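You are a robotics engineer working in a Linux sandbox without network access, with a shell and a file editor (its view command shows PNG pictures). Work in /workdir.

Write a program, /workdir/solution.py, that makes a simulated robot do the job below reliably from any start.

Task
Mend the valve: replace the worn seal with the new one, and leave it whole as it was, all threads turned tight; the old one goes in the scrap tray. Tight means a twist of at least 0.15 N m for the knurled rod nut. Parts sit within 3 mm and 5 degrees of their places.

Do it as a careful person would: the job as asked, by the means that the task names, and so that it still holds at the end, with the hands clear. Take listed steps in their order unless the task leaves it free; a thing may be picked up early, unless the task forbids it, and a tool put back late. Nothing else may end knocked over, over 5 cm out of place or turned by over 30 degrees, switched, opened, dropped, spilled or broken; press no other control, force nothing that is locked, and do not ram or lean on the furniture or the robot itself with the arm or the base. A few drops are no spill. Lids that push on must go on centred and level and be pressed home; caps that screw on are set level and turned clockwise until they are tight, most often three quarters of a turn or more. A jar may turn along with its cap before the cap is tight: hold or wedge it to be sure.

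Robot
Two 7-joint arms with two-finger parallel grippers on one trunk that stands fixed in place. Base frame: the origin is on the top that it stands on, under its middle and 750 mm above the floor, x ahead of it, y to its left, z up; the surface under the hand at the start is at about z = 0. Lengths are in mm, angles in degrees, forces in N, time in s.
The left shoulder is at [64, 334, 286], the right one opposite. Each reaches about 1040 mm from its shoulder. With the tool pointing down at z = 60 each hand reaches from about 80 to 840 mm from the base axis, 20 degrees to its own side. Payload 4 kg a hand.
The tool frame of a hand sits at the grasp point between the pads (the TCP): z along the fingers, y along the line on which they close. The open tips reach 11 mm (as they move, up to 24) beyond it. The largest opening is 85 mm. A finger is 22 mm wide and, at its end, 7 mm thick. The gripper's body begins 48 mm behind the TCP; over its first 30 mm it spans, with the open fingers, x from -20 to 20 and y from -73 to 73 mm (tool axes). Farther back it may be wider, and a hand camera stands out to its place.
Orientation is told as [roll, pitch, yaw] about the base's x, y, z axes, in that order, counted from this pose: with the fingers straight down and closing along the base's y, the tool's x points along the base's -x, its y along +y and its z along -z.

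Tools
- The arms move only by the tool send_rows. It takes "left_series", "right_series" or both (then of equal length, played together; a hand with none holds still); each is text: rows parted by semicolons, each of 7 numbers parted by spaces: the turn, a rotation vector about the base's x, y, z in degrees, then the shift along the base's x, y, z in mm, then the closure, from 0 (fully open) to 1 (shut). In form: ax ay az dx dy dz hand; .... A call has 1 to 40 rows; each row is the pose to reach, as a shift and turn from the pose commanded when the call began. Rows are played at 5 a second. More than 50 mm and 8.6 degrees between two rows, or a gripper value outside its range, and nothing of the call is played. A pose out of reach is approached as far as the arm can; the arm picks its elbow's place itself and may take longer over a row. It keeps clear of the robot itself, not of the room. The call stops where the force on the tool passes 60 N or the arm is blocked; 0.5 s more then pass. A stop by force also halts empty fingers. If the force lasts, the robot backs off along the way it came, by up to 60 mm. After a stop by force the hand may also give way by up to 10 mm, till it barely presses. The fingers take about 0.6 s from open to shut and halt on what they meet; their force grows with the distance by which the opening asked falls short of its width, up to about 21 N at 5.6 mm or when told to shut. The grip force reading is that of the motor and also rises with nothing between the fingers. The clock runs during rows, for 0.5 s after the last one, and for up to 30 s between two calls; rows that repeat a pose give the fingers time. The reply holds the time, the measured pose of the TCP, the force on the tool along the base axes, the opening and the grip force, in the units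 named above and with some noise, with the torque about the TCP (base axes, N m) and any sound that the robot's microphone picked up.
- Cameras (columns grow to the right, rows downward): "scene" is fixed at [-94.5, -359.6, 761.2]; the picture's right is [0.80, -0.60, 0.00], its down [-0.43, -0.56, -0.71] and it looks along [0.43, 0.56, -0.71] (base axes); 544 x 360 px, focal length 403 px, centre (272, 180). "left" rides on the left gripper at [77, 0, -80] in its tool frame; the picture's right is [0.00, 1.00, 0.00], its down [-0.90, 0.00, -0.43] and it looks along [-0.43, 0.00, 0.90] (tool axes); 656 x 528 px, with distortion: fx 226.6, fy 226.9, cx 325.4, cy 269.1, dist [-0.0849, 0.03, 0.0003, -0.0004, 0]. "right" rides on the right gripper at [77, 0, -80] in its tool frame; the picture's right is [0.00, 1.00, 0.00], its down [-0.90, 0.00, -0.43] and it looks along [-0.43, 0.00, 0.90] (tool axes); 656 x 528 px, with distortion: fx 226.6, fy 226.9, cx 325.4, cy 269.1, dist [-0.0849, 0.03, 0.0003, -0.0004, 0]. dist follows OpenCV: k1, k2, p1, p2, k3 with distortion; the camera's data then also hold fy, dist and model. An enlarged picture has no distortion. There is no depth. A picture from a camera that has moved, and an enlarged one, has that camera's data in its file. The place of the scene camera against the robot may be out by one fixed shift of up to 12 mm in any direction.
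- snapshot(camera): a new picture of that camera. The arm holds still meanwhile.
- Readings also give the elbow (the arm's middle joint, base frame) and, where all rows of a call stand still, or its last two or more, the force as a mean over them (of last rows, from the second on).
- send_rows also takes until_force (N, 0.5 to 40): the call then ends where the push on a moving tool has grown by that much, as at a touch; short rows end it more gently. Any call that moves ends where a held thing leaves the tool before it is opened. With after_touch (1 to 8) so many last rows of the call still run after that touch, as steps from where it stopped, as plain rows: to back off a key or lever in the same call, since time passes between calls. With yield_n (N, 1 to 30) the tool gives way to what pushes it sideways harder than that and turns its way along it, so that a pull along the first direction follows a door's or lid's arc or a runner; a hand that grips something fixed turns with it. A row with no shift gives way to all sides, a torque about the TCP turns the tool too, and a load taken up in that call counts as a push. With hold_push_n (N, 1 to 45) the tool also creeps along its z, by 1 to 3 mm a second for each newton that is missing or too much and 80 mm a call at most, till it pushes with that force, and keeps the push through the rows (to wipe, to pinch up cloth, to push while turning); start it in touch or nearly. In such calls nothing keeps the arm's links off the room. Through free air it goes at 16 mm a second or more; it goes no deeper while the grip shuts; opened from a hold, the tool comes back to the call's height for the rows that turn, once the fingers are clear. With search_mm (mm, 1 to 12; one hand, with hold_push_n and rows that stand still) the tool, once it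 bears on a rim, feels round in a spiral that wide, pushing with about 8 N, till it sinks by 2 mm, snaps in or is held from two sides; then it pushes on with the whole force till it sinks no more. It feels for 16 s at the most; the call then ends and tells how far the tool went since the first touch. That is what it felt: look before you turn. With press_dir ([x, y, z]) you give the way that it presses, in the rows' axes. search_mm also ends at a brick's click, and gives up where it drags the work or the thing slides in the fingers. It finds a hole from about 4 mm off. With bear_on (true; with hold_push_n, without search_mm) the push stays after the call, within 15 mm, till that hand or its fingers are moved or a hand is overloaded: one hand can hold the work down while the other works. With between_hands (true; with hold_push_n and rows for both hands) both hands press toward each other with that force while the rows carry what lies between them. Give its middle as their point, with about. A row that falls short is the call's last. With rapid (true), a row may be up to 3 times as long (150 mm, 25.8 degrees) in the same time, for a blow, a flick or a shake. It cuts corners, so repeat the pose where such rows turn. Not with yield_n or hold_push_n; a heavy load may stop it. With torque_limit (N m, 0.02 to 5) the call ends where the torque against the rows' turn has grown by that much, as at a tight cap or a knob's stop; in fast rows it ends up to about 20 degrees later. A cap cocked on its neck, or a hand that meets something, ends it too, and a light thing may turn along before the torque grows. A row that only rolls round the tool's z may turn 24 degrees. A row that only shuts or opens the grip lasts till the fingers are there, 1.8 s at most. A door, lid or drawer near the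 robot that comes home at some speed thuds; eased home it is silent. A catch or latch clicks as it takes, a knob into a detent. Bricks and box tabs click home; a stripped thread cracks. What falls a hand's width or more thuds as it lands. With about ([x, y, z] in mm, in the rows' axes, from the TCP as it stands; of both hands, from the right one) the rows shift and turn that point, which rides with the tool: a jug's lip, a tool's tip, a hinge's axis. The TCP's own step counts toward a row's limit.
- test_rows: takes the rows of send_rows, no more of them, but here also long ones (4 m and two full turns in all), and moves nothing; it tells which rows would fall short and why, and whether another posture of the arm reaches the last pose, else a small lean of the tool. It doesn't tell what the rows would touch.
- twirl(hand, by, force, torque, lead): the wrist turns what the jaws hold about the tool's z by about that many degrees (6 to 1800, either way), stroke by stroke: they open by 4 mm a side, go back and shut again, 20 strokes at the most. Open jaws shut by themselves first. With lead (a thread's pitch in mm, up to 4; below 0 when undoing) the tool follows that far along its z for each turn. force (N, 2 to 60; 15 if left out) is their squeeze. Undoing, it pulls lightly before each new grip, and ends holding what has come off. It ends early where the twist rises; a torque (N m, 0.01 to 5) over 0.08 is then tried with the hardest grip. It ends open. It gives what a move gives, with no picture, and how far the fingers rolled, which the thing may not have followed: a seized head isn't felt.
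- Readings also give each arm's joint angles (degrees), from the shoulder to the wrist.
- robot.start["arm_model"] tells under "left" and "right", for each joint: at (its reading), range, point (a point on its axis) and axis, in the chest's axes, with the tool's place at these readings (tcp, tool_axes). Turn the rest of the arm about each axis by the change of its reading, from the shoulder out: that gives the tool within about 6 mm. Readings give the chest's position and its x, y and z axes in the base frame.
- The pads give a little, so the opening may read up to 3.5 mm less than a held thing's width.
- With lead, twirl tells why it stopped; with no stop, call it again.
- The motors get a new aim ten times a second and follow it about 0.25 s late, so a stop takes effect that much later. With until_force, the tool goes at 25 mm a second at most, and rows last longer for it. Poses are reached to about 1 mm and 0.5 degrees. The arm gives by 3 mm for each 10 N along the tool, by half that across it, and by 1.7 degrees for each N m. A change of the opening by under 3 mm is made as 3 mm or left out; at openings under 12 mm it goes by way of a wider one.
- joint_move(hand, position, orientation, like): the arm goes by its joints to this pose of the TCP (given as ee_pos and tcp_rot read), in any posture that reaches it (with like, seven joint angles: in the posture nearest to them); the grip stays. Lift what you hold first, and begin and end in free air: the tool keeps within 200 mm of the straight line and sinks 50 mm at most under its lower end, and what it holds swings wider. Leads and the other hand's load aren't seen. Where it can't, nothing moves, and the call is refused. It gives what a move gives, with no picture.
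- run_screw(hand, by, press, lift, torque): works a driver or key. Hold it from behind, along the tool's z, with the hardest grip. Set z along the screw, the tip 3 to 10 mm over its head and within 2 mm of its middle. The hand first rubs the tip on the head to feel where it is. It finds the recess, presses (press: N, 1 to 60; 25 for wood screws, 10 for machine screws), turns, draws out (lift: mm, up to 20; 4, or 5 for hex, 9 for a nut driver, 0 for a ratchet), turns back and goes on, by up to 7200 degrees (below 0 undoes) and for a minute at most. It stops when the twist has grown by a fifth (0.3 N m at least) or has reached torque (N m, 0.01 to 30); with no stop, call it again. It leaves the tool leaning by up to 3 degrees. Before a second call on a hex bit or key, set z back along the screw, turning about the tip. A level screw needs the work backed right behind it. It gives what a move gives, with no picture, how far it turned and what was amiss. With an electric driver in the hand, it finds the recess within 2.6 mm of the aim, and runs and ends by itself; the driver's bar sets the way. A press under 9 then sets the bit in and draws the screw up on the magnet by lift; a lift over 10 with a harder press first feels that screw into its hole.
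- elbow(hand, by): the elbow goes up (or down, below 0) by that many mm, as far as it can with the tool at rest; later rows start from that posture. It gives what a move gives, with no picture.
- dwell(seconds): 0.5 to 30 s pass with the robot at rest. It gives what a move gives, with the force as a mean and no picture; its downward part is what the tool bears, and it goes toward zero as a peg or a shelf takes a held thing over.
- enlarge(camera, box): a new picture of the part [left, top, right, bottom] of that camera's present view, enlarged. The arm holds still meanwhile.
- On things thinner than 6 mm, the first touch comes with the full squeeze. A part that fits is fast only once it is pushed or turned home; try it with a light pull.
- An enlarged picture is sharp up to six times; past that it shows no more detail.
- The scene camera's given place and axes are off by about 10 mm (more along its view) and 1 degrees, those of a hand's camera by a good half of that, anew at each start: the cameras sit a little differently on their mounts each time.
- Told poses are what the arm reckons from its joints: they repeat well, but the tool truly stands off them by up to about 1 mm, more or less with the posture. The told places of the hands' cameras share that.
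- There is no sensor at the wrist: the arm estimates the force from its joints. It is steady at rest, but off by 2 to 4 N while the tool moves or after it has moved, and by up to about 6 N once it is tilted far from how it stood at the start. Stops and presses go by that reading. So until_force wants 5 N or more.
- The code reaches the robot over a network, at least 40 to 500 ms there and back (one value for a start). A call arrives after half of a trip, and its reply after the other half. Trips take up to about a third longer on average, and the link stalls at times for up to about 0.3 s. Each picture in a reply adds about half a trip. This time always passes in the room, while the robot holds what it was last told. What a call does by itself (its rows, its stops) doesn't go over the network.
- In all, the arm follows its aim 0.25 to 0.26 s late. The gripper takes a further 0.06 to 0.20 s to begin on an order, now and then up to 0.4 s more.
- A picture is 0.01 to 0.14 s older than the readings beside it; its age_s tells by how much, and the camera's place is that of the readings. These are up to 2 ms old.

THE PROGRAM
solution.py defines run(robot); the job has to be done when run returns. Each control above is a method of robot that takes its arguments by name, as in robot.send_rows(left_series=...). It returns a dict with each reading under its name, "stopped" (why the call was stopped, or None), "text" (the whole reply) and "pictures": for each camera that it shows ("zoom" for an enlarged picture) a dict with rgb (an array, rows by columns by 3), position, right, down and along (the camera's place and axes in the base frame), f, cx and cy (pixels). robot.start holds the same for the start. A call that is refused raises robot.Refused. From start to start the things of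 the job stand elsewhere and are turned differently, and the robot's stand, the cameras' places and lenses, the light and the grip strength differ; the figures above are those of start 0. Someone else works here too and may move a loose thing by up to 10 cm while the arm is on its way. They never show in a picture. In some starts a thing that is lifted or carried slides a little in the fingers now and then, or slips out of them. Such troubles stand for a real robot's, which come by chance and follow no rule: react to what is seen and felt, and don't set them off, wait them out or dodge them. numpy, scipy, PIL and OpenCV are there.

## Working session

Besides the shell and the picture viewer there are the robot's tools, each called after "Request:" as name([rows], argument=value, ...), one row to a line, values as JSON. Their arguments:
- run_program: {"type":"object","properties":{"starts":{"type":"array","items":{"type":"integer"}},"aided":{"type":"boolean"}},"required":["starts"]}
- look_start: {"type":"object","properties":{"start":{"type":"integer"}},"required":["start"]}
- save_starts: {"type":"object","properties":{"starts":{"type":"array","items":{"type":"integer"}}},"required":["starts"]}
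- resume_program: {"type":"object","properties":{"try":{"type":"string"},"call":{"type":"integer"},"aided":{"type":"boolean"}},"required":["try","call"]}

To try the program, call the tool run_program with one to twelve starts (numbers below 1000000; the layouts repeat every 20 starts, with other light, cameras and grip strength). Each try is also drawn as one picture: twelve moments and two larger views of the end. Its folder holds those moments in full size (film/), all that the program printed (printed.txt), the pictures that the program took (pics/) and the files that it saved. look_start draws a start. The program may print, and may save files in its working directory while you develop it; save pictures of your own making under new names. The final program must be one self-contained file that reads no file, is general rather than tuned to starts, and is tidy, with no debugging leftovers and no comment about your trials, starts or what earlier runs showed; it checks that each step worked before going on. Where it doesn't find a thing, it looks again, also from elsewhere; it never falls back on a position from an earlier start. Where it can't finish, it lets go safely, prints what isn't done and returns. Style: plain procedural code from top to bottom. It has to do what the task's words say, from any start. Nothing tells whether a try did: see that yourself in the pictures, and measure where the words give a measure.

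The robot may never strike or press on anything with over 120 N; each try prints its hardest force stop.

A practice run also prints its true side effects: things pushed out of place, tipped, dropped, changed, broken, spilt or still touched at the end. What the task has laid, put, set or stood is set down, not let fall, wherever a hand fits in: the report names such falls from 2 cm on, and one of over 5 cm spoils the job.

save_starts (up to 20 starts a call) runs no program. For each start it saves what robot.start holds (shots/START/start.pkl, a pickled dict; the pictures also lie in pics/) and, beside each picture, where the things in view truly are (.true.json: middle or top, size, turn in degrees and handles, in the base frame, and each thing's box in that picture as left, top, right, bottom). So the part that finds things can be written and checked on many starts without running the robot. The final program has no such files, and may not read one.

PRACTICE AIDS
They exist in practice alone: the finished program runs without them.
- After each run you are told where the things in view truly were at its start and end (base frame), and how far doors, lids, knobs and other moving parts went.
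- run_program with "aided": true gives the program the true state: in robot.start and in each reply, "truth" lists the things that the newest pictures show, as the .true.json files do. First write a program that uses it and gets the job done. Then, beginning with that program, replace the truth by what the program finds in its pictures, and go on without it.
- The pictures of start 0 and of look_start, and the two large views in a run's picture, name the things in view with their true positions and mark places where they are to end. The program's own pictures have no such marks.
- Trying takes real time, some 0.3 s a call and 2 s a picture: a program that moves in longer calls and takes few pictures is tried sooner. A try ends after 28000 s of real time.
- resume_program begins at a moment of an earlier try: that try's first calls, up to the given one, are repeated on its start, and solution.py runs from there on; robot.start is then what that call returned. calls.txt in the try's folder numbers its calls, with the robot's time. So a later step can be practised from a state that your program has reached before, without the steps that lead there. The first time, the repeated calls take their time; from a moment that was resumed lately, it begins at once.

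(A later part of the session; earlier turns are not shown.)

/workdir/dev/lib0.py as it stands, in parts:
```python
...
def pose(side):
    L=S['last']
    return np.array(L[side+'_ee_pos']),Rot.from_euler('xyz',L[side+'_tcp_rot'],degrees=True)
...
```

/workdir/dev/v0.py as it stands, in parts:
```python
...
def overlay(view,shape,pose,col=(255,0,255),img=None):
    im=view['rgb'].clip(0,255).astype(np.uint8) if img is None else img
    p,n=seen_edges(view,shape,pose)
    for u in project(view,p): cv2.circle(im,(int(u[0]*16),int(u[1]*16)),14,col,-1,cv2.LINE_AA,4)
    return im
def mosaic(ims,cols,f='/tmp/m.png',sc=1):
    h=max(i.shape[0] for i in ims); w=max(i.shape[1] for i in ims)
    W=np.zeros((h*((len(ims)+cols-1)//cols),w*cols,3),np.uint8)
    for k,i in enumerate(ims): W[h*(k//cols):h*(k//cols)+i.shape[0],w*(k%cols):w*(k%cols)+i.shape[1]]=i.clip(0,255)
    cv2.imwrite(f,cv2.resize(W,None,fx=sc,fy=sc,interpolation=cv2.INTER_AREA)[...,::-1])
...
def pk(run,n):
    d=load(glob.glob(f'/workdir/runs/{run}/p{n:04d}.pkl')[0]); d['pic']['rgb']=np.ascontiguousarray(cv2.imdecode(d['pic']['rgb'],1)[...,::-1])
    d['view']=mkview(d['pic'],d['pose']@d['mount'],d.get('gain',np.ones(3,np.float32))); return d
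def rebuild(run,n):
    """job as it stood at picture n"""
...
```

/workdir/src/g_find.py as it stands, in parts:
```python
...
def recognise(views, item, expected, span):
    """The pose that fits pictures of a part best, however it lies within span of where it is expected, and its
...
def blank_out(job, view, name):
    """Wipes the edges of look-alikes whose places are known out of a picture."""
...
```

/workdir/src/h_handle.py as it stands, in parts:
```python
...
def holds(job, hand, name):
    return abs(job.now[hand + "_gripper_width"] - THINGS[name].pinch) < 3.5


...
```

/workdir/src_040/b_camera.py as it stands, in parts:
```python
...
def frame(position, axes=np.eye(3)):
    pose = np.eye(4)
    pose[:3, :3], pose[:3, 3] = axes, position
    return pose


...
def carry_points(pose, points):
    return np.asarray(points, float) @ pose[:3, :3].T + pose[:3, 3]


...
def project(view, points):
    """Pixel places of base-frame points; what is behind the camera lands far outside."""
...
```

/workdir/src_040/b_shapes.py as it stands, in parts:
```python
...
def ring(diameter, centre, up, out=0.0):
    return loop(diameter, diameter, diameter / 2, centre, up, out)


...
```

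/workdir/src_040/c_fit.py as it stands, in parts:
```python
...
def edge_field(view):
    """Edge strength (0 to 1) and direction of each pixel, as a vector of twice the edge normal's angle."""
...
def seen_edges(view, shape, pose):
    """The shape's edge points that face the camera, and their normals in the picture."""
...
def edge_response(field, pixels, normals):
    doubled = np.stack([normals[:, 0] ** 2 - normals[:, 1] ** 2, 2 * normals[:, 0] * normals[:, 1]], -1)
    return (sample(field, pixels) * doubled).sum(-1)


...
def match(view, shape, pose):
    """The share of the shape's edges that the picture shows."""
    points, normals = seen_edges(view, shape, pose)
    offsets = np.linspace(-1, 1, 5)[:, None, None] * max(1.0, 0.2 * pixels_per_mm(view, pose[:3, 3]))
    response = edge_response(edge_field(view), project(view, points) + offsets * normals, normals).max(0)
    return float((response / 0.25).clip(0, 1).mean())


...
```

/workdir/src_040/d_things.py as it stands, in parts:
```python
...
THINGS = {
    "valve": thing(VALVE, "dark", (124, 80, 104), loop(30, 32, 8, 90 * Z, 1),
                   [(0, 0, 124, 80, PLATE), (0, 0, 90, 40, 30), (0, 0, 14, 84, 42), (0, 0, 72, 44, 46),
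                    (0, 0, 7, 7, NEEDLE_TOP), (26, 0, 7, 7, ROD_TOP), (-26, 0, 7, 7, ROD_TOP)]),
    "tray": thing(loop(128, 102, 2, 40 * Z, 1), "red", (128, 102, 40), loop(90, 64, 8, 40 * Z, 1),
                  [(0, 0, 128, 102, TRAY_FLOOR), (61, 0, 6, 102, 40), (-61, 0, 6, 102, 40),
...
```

View /tmp/m.png

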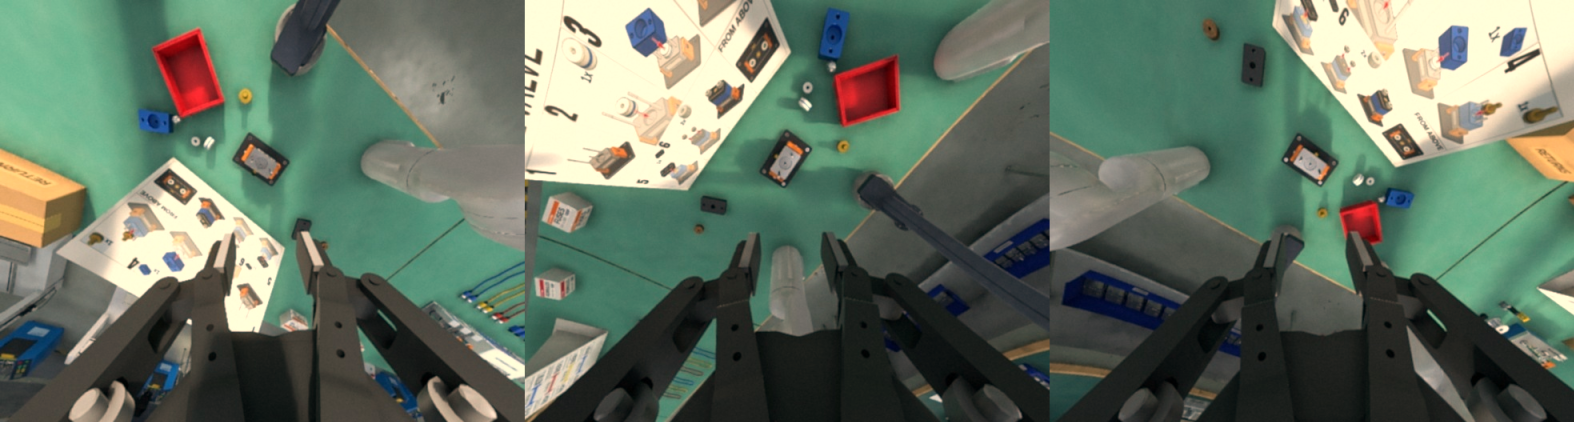

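```bash
cd /workdir; sed -n '/^735 /,/seen at/p' runs/043_start291/log.txt | cut -c1-150; cat > /tmp/a.py <<'P'
exec(open('/workdir/dev/v0.py').read())
run='043_start291'
ns=[n for n in sorted(int(f[-8:-4]) for f in glob.glob(f'/workdir/runs/{run}/p*.pkl')) if n>735][:2]; print(ns)
job=rebuild(run,ns[0]); item=THINGS['new seal']
V=[blank_out(job,pk(run,n)['view'],'new seal') for n in ns]
ims=[]
for k in (1,2.5):
    P,s=recognise(V[:1],item,frame([272,-60,0]),22/k); print(k,carry_points(P,item.holds[0]).round(1),np.degrees(np.arccos(P[2,2])).round(),s)
    ims.append(overlay(V[0],item.solid,P))
P,s=recognise(V,item,frame([276,-60,0]),8); print(carry_points(P,item.holds[0]).round(1),np.degrees(np.arccos(P[2,2])).round(),s)
ims+= [V[0]['rgb'],V[1]['rgb'],overlay(V[0],item.solid,P),overlay(V[1],item.solid,P)]
mosaic(ims,3,sc=0.75)
P
python3 /tmp/a.py
```

```text
735 snapshot left
>> examine new seal
736 send l t1682 | 267.6 16.4 400.2 | -0.2 0.0 98.5 F -0.7 0.4 1.7 Tz 0.03 w 43.9 0.1 q 16 -54 12 13
737 enlarge left
738 send l t1686 | 275.7 -59.5 400.0 | 0.0 0.0 93.9 F -0.3 0.1 1.5 Tz -0.07 w 43.9 0.1 q 31 -52 20 8
739 send l t1688 | 275.7 -59.1 150.2 | 0.0 0.1 93.9 F 0.2 0.2 -0.2 Tz 0.04 w 43.9 0.1 q 31 -47 31 -3
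740 enlarge left
     seen at 272 -60 0 : 274 -57 -3 tilt 34 s0.07 []
[737, 740]
1 [275.5 -59.2  14. ] 90.0 0.860053162574768
2.5 [275.5 -59.2  14. ] 90.0 0.8612564015388489
[274.1 -65.3   7. ] 0.0 -8.881784197001253e-18
```

View /tmp/m.png

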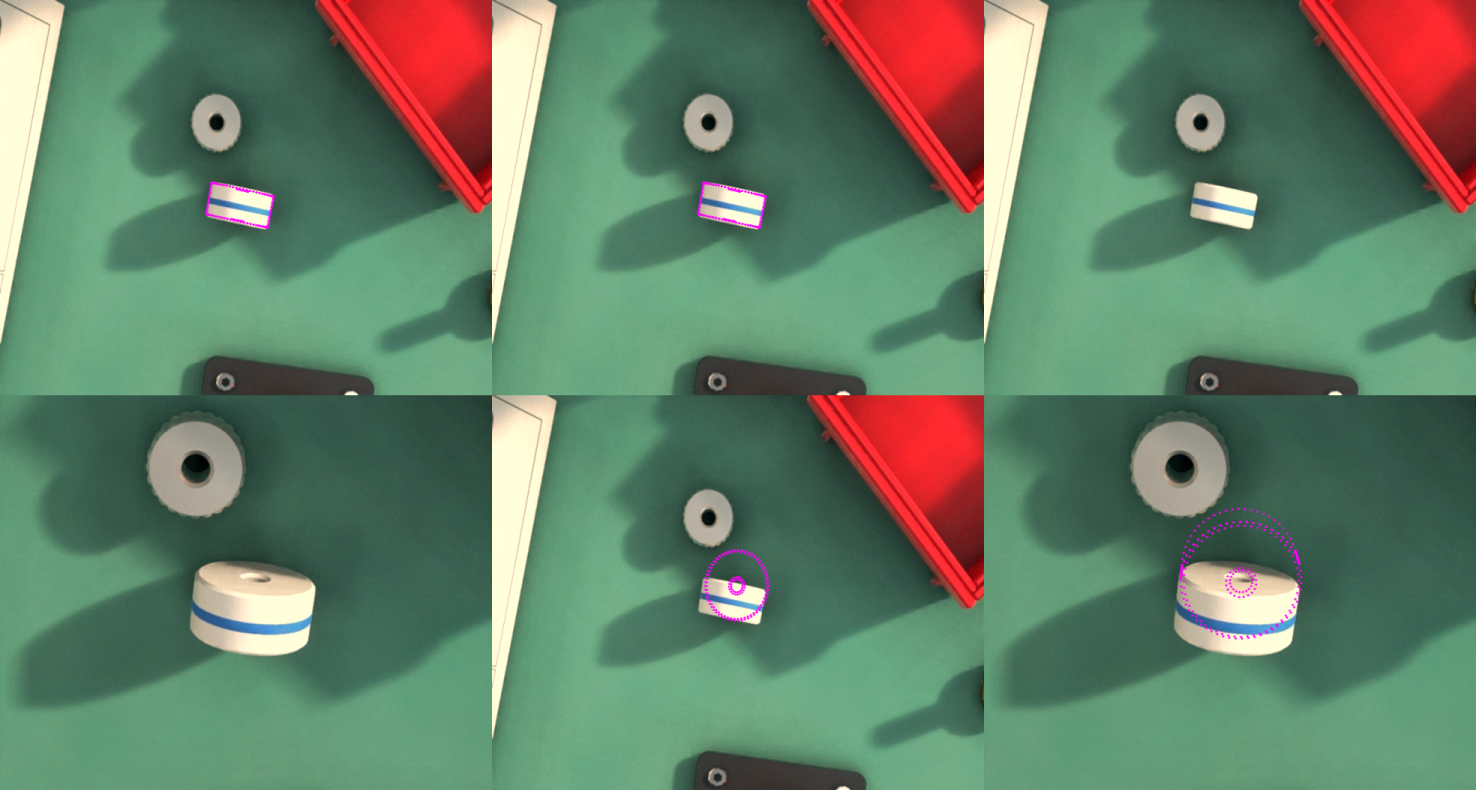

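```bash
cd /workdir; cat > /tmp/a.py <<'P'
exec(open('/workdir/dev/v0.py').read())
run='043_start291'
job=rebuild(run,737); item=THINGS['new seal']
V=[blank_out(job,pk(run,n)['view'],'new seal') for n in (737,740)]
P1,s=recognise(V[:1],item,frame([272,-60,0]),22)
print('stage-1 pose in both views',likeness(V,item,P1),[match(v,item.solid,P1) for v in V])
_l=likeness
def likeness(views,item,pose):
    s=_l(views,item,pose); print(carry_points(pose,item.holds[0]).round(1),np.degrees(np.arccos(pose[2,2].clip(-1,1))).round(),round(s,2),[round(match(v,item.solid,pose),2) for v in views]); return s
P,s=recognise(V,item,frame([275.5,-59.2,0]),8)
# stripe heights
for z in np.arange(4,10.1,0.5):
    sh=ring(28,z*Z,0,1); p,n=seen_edges(V[1],sh,P1); print(z,edge_response(edge_field(V[1]),project(V[1],p)[None],n).mean().round(2),end='; ')
P
python3 /tmp/a.py
```

```text
stage-1 pose in both views 0.79064155 [0.8800531888571888, 0.7129289389185999]
[274.3 -64.7   7. ] 0.0 0.0 [0.28, 0.31]
[275.1 -65.9  23.3] 25.0 0.0 [0.33, 0.52]
[274.7 -67.1  12.7] 30.0 0.0 [0.29, 0.32]
[275.6 -67.   27.2] 23.0 0.0 [0.38, 0.34]
[274.8 -59.7  12.7] 30.0 0.0 [0.44, 0.44]
[274.5 -58.9  -8.3] 35.0 0.0 [0.38, 0.43]
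[274.8 -67.2  12.7] 30.0 0.0 [0.33, 0.33]
[276.8 -67.5  27.2] 24.0 0.0 [0.28, 0.42]
[275.2 -60.   12.7] 30.0 0.0 [0.46, 0.44]
[275.4 -59.2  20.7] 33.0 0.0 [0.48, 0.45]
[274.8 -54.1  15.3] 60.0 0.0 [0.3, 0.32]
[275.3 -53.2   8.5] 57.0 0.0 [0.35, 0.36]
[275.  -59.9  15.3] 60.0 0.0 [0.49, 0.7]
[275.  -59.1  14.5] 55.0 0.0 [0.44, 0.7]
[275.  -65.   15.3] 60.0 0.0 [0.3, 0.3]
[275.4 -65.8  17.3] 56.0 0.0 [0.34, 0.28]
[275.1 -59.4  15.3] 60.0 0.0 [0.57, 0.58]
[275.  -59.1  15.2] 62.0 0.0 [0.56, 0.61]
[268.4 -68.   14. ] 90.0 0.0 [0.13, 0.19]
[266.5 -65.2   0.6] 91.0 0.0 [0.32, 0.21]
[275.  -59.4  14. ] 90.0 0.0 [0.81, 0.8]
[275.  -59.5  14.2] 91.0 0.0 [0.78, 0.81]
[268.4 -68.   14. ] 90.0 0.0 [0.13, 0.19]
[266.5 -65.2   0.6] 89.0 0.0 [0.32, 0.21]
[275.  -59.4  14. ] 90.0 0.0 [0.81, 0.8]
[275.  -59.5  14.2] 89.0 0.0 [0.78, 0.8]
4.0 0.01; 4.5 0.02; 5.0 0.05; 5.5 0.29; 6.0 0.56; 6.5 0.31; 7.0 0.1; 7.5 0.11; 8.0 0.46; 8.5 0.52; 9.0 0.15; 9.5 0.03; 10.0 0.01; 
```

```bash
cd /workdir && wc -l src/*.py && cat /tmp/a.py && grep -n "has_colour\|def likeness" src/*.py
```

```text
   58 src/a_head.py
   93 src/b_camera.py
   47 src/b_shapes.py
  100 src/c_fit.py
   48 src/d_things.py
  155 src/e_room.py
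  209 src/f_arm.py
  218 src/g_find.py
  447 src/h_handle.py
  129 src/i_run.py
 1504 total
exec(open('/workdir/dev/v0.py').read())
run='043_start291'
job=rebuild(run,737); item=THINGS['new seal']
V=[blank_out(job,pk(run,n)['view'],'new seal') for n in (737,740)]
P1,s=recognise(V[:1],item,frame([272,-60,0]),22)
print('stage-1 pose in both views',likeness(V,item,P1),[match(v,item.solid,P1) for v in V])
_l=likeness
def likeness(views,item,pose):
    s=_l(views,item,pose); print(carry_points(pose,item.holds[0]).round(1),np.degrees(np.arccos(pose[2,2].clip(-1,1))).round(),round(s,2),[round(match(v,item.solid,pose),2) for v in views]); return s
P,s=recognise(V,item,frame([275.5,-59.2,0]),8)
# stripe heights
for z in np.arange(4,10.1,0.5):
    sh=ring(28,z*Z,0,1); p,n=seen_edges(V[1],sh,P1); print(z,edge_response(edge_field(V[1]),project(V[1],p)[None],n).mean().round(2),end='; ')
src/g_find.py:34:def has_colour(view, colour, points):
src/g_find.py:46:    return pose if quality > 0.7 and has_colour(view, item.colour, carry_points(pose, item.face)) else None
src/g_find.py:70:def likeness(views, item, pose):
src/g_find.py:73:    if not has_colour(views[0], item.colour, carry_points(pose, 0.7 * rims[:, 0] + 0.3 * item.holds[0])):
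src/g_find.py:127:        return at_height(pose, 0), quality * has_colour(view, item.colour, carry_points(pose, item.face))
```

```bash
cd /workdir && cat src/a_head.py src/b_camera.py src/b_shapes.py src/c_fit.py src/d_things.py
```

```text
"""Mends the valve: takes it apart, scraps the worn seal, fits the new one and builds the valve up again.

Lengths are in mm and angles in degrees. A pose is a 4 x 4 matrix in the base frame. A hand's pose has z up and
its fingers closing along y; a thing's pose lies in the middle of its underside, with x along its length.
"""
import contextlib
import itertools
from types import SimpleNamespace

import cv2
import numpy as np
from scipy import ndimage
from scipy.optimize import least_squares
from scipy.spatial.transform import Rotation

X, Y, Z = np.eye(3)
HANDS = ("left", "right")
NUTS = ("first nut", "second nut")
REACH = (255.0, 690.0)      # from the shoulder, with the fingers pointing down
TWIST = 120.0               # how far the wrist turns either way from its middle
HIGH = 400.0                # a hand at this height is above everything on the table
LOOK = 150.0                # height from which a thing is measured before it is gripped
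WRIST = 310.0               # from the TCP to the middle of the wrist
UPPER_ARM, FOREARM, SHOULDER_HEIGHT = 421.0, 314.0, 286.0
ROD_TOP, NEEDLE_TOP = 100.0, 72.0
THREAD = 6.0                # how far a nut goes down its rod
LEAD = 2 * TWIST / 360      # how far it goes in one stroke, at a pitch of 1 mm
TRAY_FLOOR, PLATE = 4.0, 6.0
SEATED = 2.2                # how far above its seat a part that is home may seem to a camera
NUT_OPENING = 31.0
TIGHT = 0.15                # the twist asked for, in N m
PAD_TWIST = 0.006           # the twist at which the pads slip round a nut, for each newton that presses them on it
BEARING = (-9.0, 20.0, 1.0)     # an aim this far beside a gripped nut presses one pad on it with some 35 N
TILTS = (0, 30, 60, 90, 115, 150, 180)     # from which a fallen part's pose is sought
LEANS = (-30, -15, 0, 20, 40, 60)          # of a hand that takes a fallen part; above zero its camera rises
TIPPING = 68                # how far a hand leans at most to set a part down
CELL = 10.0                 # of the room's height map
AREA = (0.0, 780.0, -700.0, 700.0)

MAT_TINT = np.array([0.61, 1.0, 0.84])      # red, green and blue, as a camera without a colour cast shows them
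COLOURS = {                 # ranges of hue, saturation and brightness
    "mat": ((120, 188), (0.24, 0.6), (0.15, 9)),
    "white": ((0, 360), (0, 0.24), (0.55, 9)),
    "dark": ((0, 360), (0, 0.24), (0, 0.85)),
    "brass": ((34, 75), (0.45, 1), (0.2, 9)),
    "brown": ((8, 42), (0.35, 1), (0.2, 9)),
    "blue": ((195, 245), (0.5, 1), (0.2, 9)),
    "red": ((335, 372), (0.5, 1), (0.3, 9)),
}


class Mishap(Exception):
    """A step did not work."""


FAILURES = (Mishap, ValueError, cv2.error)      # the latter two come of pictures that show nothing to fit


# ---------------------------------------------------------------- poses and cameras

def wrap(angle):
    return (angle + 180.0) % 360.0 - 180.0


def turn(axis, degrees):
    return Rotation.from_rotvec(np.asarray(axis, float) * degrees, degrees=True).as_matrix()


def frame(position, axes=np.eye(3)):
    pose = np.eye(4)
    pose[:3, :3], pose[:3, 3] = axes, position
    return pose


def upright(position, yaw):
    return frame(position, turn(Z, yaw))


def at_height(pose, z):
    return frame([*pose[:2, 3], z], pose[:3, :3])


def carry_points(pose, points):
    return np.asarray(points, float) @ pose[:3, :3].T + pose[:3, 3]


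def heading(pose):
    return np.degrees(np.arctan2(pose[1, 0], pose[0, 0]))


def distance(pose, other):
    """Between two poses, as seen from above."""
    return np.linalg.norm(pose[:2, 3] - other[:2, 3])


def colour_gain(picture):
    """The factors for red, green and blue that take a camera's colour cast out, judged by the mat."""
    red, green, blue = np.moveaxis(picture["rgb"].astype(float), 2, 0)
    mat = picture["rgb"][(green > 1.12 * red) & (green > 0.9 * blue) & (green > 40) & (green < 245)]
    return np.float32(MAT_TINT / np.median(np.vstack([mat / mat[:, 1:2], MAT_TINT]), 0))


def make_view(job, hand, pose, picture):
    """A picture taken with a hand at that pose: its true colours, its lens and its camera's pose."""
    return {"pose": pose @ job.mount[hand], "rgb": picture["rgb"] * job.gain[hand], "dist": picture.get("dist"),
            "focal": np.array([picture["f"], picture.get("fy", picture["f"])]),
            "centre": np.array([picture["cx"], picture["cy"]]) - 0.5}


def project(view, points):
    """Pixel places of base-frame points; what is behind the camera lands far outside."""
    local = (np.asarray(points, float) - view["pose"][:3, 3]) @ view["pose"][:3, :3]
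    ray = local[..., :2] / np.maximum(local[..., 2:], 1e-3)
    ray = np.where(local[..., 2:] > 1e-3, np.clip(ray, -30.0, 30.0), 30.0)
    if view["dist"] is not None:
        k1, k2, p1, p2, k3 = view["dist"]
        x, y = ray[..., 0], ray[..., 1]
        r2 = x * x + y * y
        gain = 1 + r2 * (k1 + r2 * (k2 + r2 * k3))
        ray = np.stack([x * gain + 2 * p1 * x * y + p2 * (r2 + 2 * x * x),
                        y * gain + p1 * (r2 + 2 * y * y) + 2 * p2 * x * y], -1)
    return ray * view["focal"] + view["centre"]


def sample(image, pixels):
    """Values of an image at pixel places (rows by columns by 2), zero outside it."""
    return cv2.remap(image, pixels.astype(np.float32), None, cv2.INTER_LINEAR)


def past_fingers(view, points):
    """1 for points that lie in the part of a hand camera's picture which the fingers leave free, else 0."""
    return sample(np.ones((int(1.12 * view["centre"][1]), view["rgb"].shape[1]), np.float32), project(view, points))


def pixels_per_mm(view, point):
    return view["focal"][0] / ((point - view["pose"][:3, 3]) @ view["pose"][:3, 2])


def coloured(view, colour, any_light=False):
    """1 where the picture has that colour, else 0. Brightness counts against the mat's."""
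    smooth = cv2.GaussianBlur(view["rgb"], (0, 0), 0.7) / 255
    hue, saturation, value = cv2.split(cv2.cvtColor(smooth, cv2.COLOR_RGB2HSV))

    def tinted(hues, saturations, _):
        return ((hue - hues[0]) % 360 <= hues[1] - hues[0]) & (saturation == saturation.clip(*saturations))

    mask, (dimmest, brightest) = tinted(*COLOURS[colour]), COLOURS[colour][2]
    if not any_light:
        value /= np.median(np.append(value[tinted(*COLOURS["mat"])], 0.5))
        mask &= (value >= dimmest) & (value <= brightest)
    return mask.astype(np.float32)
# ---------------------------------------------------------------- shapes
# A shape is a list of edge points: place, direction, a face normal that must look at the camera, and one that must not.

def rim(length, width, corner, degrees):
    """The points of a rounded rectangle whose outward normals lie at those angles, and the normals."""
    normals = np.array([turn(Z, angle + 1e-4) @ X for angle in degrees])
    return np.sign(normals) * [length / 2 - corner, width / 2 - corner, 0] + corner * normals, normals


def loop(length, width, corner, centre, up, out=0.0):
    """A level edge, seen from where the face with the normal up * z + out * outward is seen."""
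    both = np.hstack(rim(length, width, corner, range(361)))
    run = np.r_[0, np.cumsum(np.linalg.norm(np.diff(both[:, :3], axis=0), axis=1))]
    marks = np.linspace(0, run[-1], max(20, int(run[-1] / 1.5)), endpoint=False)
    points, normals = np.hsplit(np.stack([np.interp(marks, run, column) for column in both.T], 1), 2)
    return np.stack([points + centre, np.cross(Z, normals), up * Z + out * normals, 0 * normals], 1)


def ring(diameter, centre, up, out=0.0):
    return loop(diameter, diameter, diameter / 2, centre, up, out)


def prism(length, width, corner, low, high, chamfer):
    """An upright body with rounded corners and chamfered rims, as it shows from above."""
    flanks = [[point + z * Z, Z, turn(Z, way) @ normal, turn(Z, -way) @ normal]
              for point, normal in zip(*rim(length, width, corner, range(5, 360, 10)))
              for z in np.arange(low + chamfer + 0.75, high - chamfer, 1.5) for way in (-5, 5)]
    return np.vstack([loop(length - 2 * chamfer, width - 2 * chamfer, corner - chamfer, high * Z, 1),
                      loop(length, width, corner, (high - chamfer) * Z, 1, 1), flanks,
                      loop(length, width, corner, (low + chamfer) * Z, 0, 1)])


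def drum(diameter, low, high, chamfer):
    return prism(diameter, diameter, diameter / 2, low, high, chamfer)


def hole(diameter, centre):
    return np.vstack([ring(diameter + 1.8, centre, 1), ring(diameter, centre - 0.9 * Z, 1, -1)])


def block(height, bore):
    holes = [hole(diameter, x * X + height * Z) for x, diameter in ((0, bore), (26, 6.5), (-26, 6.5))]
    return np.vstack([prism(70, 44, 4.5, 0, height, 0.5), *holes])


def moved(shape, shift, axes=np.eye(3)):
    return shape @ axes.T + np.array([shift, [0, 0, 0], [0, 0, 0], [0, 0, 0]])
# ---------------------------------------------------------------- fitting shapes to the edges of a picture

def edge_field(view):
    """Edge strength (0 to 1) and direction of each pixel, as a vector of twice the edge normal's angle."""
    if "edges" not in view:
        light = np.log(cv2.GaussianBlur(view["rgb"], (0, 0), 1.1) + 25.0)
        gx, gy = cv2.Scharr(light, -1, 1, 0) / 32, cv2.Scharr(light, -1, 0, 1) / 32
        power = (gx * gx + gy * gy).sum(2)
        noise = np.sqrt(np.median(power))
        strength = np.sqrt(power)
        gain = (strength / (strength + 6 * noise + 0.01)) ** 2 / (power + 1e-9)
        view["edges"] = np.dstack([(gx * gx - gy * gy).sum(2) * gain, (2 * gx * gy).sum(2) * gain]).astype(np.float32)
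    return view["edges"]


def blurred_field(view, blur):
    if blur not in view:
        view[blur] = cv2.GaussianBlur(edge_field(view), (0, 0), blur)
    return view[blur]


def seen_edges(view, shape, pose):
    """The shape's edge points that face the camera, and their normals in the picture."""
    eye = carry_points(np.linalg.inv(pose), view["pose"][:3, 3]) - shape[:, 0]
    eye /= np.linalg.norm(eye, axis=1, keepdims=True)
    edges = shape[((eye * shape[:, 2]).sum(1) > 0) & ((eye * shape[:, 3]).sum(1) <= 0)]
    points = carry_points(pose, edges[:, 0])
    along = project(view, points + 0.1 * edges[:, 1] @ pose[:3, :3].T) - project(view, points)
    along /= np.linalg.norm(along, axis=1, keepdims=True) + 1e-9
    return points, along[:, ::-1] * [1, -1]


def edge_response(field, pixels, normals):
    doubled = np.stack([normals[:, 0] ** 2 - normals[:, 1] ** 2, 2 * normals[:, 0] * normals[:, 1]], -1)
    return (sample(field, pixels) * doubled).sum(-1)


def twisted(pose, axes, step):
    """The pose shifted along, and turned at its own origin about, the given axes."""
    return frame(pose[:3, 3] + axes @ step[:3], turn(axes @ step[3:], 1.0) @ pose[:3, :3])


def search_shape(view, shape, pose, axes, spans, grain):
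    """The best pose on a grid that reaches spans (three in mm, three in degrees) each way from the given one."""
    field = blurred_field(view, round(max(0.5, 0.55 * grain * pixels_per_mm(view, pose[:3, 3])), 1))
    reach = np.linalg.norm(shape[:, 0] - shape[:, 0].mean(0), axis=1).mean()
    steps = [grain] * 3 + [np.degrees(grain / reach)] * 3
    ticks = [np.linspace(-span, span, 2 * int(np.ceil(span / step)) + 1) for span, step in zip(spans, steps)]
    shifts = np.array(list(itertools.product(*ticks[:3]))) @ axes.T
    best, best_score = pose, -np.inf
    for angles in itertools.product(*ticks[3:]):
        turned = twisted(pose, axes, np.array([0, 0, 0, *angles]))
        points, normals = seen_edges(view, shape, turned)
        every = max(1, len(points) // 200)
        for batch in np.array_split(shifts, len(shifts) // 400 + 1):
            scores = edge_response(field, project(view, points[::every] + batch[:, None]), normals[::every]).mean(1)
            if scores.max() > best_score:
                best, best_score = frame(batch[scores.argmax()]) @ turned, scores.max()
    return best


def edge_errors(view, shape, pose, axes, free, width):
    """For each edge point, how the free shifts and turns move it across its edge, and last how far off the picture's
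    edge lies, sought within about width. All in pixels, and weighted by how clear that edge is."""
    points, normals = seen_edges(view, shape, pose)
    pixels, own = project(view, points), carry_points(np.linalg.inv(pose), points)
    offsets = np.linspace(-2.5, 2.5, 21)[:, None] * width
    response = edge_response(edge_field(view), pixels + offsets[..., None] * normals, normals).clip(0) ** 2
    weights = response * np.exp(-0.5 * (offsets / width) ** 2)
    total = weights.sum(0)
    nudged = [project(view, carry_points(twisted(pose, axes, 0.01 * np.eye(6)[k]), own)) for k in free]
    columns = [((shifted - pixels) * normals).sum(1) / 0.01 for shifted in nudged]
    columns.append((weights * offsets).sum(0) / (total + 1e-9))
    return (np.array(columns) * np.sqrt(total / (total + 0.15))).T


def refine_shape(views, shape, pose, axes, free, grain):
    """Draws the shape's edges onto the pictures', by those of the six shifts and turns that are free."""
    for power in np.linspace(1, 0, 18):
        widths = [max(0.6 * grain * pixels_per_mm(view, pose[:3, 3]), 1) ** power for view in views]
        rows = np.vstack([edge_errors(view, shape, pose, axes, free, width) for view, width in zip(views, widths)])
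        slopes, step = rows[:, :-1], np.zeros(6)
        step[free] = np.linalg.solve(slopes.T @ slopes + np.eye(len(free)), slopes.T @ rows[:, -1])
        pose = twisted(pose, axes, 1.4 * step)
    return pose


def match(view, shape, pose):
    """The share of the shape's edges that the picture shows."""
    points, normals = seen_edges(view, shape, pose)
    offsets = np.linspace(-1, 1, 5)[:, None, None] * max(1.0, 0.2 * pixels_per_mm(view, pose[:3, 3]))
    response = edge_response(edge_field(view), project(view, points) + offsets * normals, normals).max(0)
    return float((response / 0.25).clip(0, 1).mean())


def fit_shape(view, shape, pose, spans, axes=np.eye(3), grain=1.2):
    """The shape's pose in a picture, within spans of the given one, and how well it matches there."""
    pose = search_shape(view, shape, pose, axes, spans, grain)
    pose = refine_shape([view], shape, pose, axes, np.flatnonzero(spans), grain)
    return pose, match(view, shape, pose)
# ---------------------------------------------------------------- the things

def thing(shape, colour, size, face, boxes=None):
    """shape: its edges as it stands; face: edge points on top of it that show its colour; boxes: the room that it
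    takes, each as x, y, length, width and height."""
    return SimpleNamespace(shape=shape, colour=colour, size=np.array(size, float), face=face[:, 0], seat=None,
                           round=size[0] == size[1], boxes=boxes or [(0, 0, *size)])


def part(shape, colour, size, face, seat, pinch, grasp, holds, below=None, mark=None):
    """A thing that comes off the valve. seat: its place there; pinch: its width in the fingers; grasp: the TCP's
    height over its underside; holds: points at which it can be gripped when it has fallen, first its bulk's middle;
    below: its shape upside down, if that is another; mark: the diameter of a ring that shows only on its top (1) or
    its underside (-1). Its solid has its edges from all sides."""
    item = thing(shape, colour, size, face)
    item.seat, item.pinch, item.grasp, item.holds, item.mark = seat, pinch, grasp, np.array(holds, float), mark
    item.solid = np.vstack([shape, moved(shape if below is None else below, size[2] * Z, turn(X, 180))])
    item.either_way = below is None
    return item


NUT = np.vstack([drum(21.8, 2.5, 14, 0.3), hole(6.3, 14 * Z)])
NUT_BELOW = np.vstack([drum(21.8, 0, 11.5, 0.3), ring(15.7, 14 * Z, 1), ring(16, 13.8 * Z, 1, 1), hole(6.3, 14 * Z)])
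NUT_TOP = np.vstack([ring(20.6, 14 * Z, 1), hole(6.3, 14 * Z)])
SEAL = np.vstack([drum(28, 0, 14, 0.7), hole(5.2, 14 * Z)])
PISTON = np.vstack([drum(30, 0, 9.7, 0.9), drum(12, 9.7, 29, 0.9)])
PISTON_BELOW = np.vstack([drum(30, 19.3, 29, 0.9), hole(5.3, 29 * Z)])
VALVE = np.vstack([moved(NUT_TOP, [26, 0, 90]), moved(NUT_TOP, [-26, 0, 90]), ring(10.2, 90 * Z, 1),
                   loop(69.5, 43.5, 4, 90 * Z, 1)])
THINGS = {
    "valve": thing(VALVE, "dark", (124, 80, 104), loop(30, 32, 8, 90 * Z, 1),
                   [(0, 0, 124, 80, PLATE), (0, 0, 90, 40, 30), (0, 0, 14, 84, 42), (0, 0, 72, 44, 46),
                    (0, 0, 7, 7, NEEDLE_TOP), (26, 0, 7, 7, ROD_TOP), (-26, 0, 7, 7, ROD_TOP)]),
    "tray": thing(loop(128, 102, 2, 40 * Z, 1), "red", (128, 102, 40), loop(90, 64, 8, 40 * Z, 1),
                  [(0, 0, 128, 102, TRAY_FLOOR), (61, 0, 6, 102, 40), (-61, 0, 6, 102, 40),
                   (0, 48, 128, 6, 40), (0, -48, 128, 6, 40)]),
    **{name: part(NUT, "white", (22, 22, 14), ring(15, 14 * Z, 1), (x, 0, 90), pinch=22, grasp=27,
                  holds=[8 * Z], below=NUT_BELOW, mark=(15.7, -1))
       for name, x in zip(NUTS, (26, -26))},
    "cover": part(block(16, 12.6), "dark", (70, 44, 16), loop(40, 32, 8, 16 * Z, 1), (0, 0, 74), pinch=44, grasp=27,
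                  holds=[(x, 0, 8) for x in (0, -24, 24)]),
    "piston": part(PISTON, "brass", (30, 30, 29), ring(6, 29 * Z, 1), (0, 0, 61), pinch=12, grasp=40,
                   holds=[5 * Z, 23 * Z], below=PISTON_BELOW),
    "barrel": part(block(28, 30.5), "blue", (70, 44, 28), loop(40, 38, 8, 28 * Z, 1), (0, 0, 46), pinch=44, grasp=32,
                   holds=[(x, 0, 14) for x in (0, -24, 24)], below=block(28, 28.5), mark=(32.8, 1)),
    **{name: part(SEAL, colour, (28, 28, 14), ring(18, 14 * Z, 1), (0, 0, 42), pinch=28, grasp=30, holds=[7 * Z])
       for name, colour in (("worn seal", "brown"), ("new seal", "white"))},
}
```

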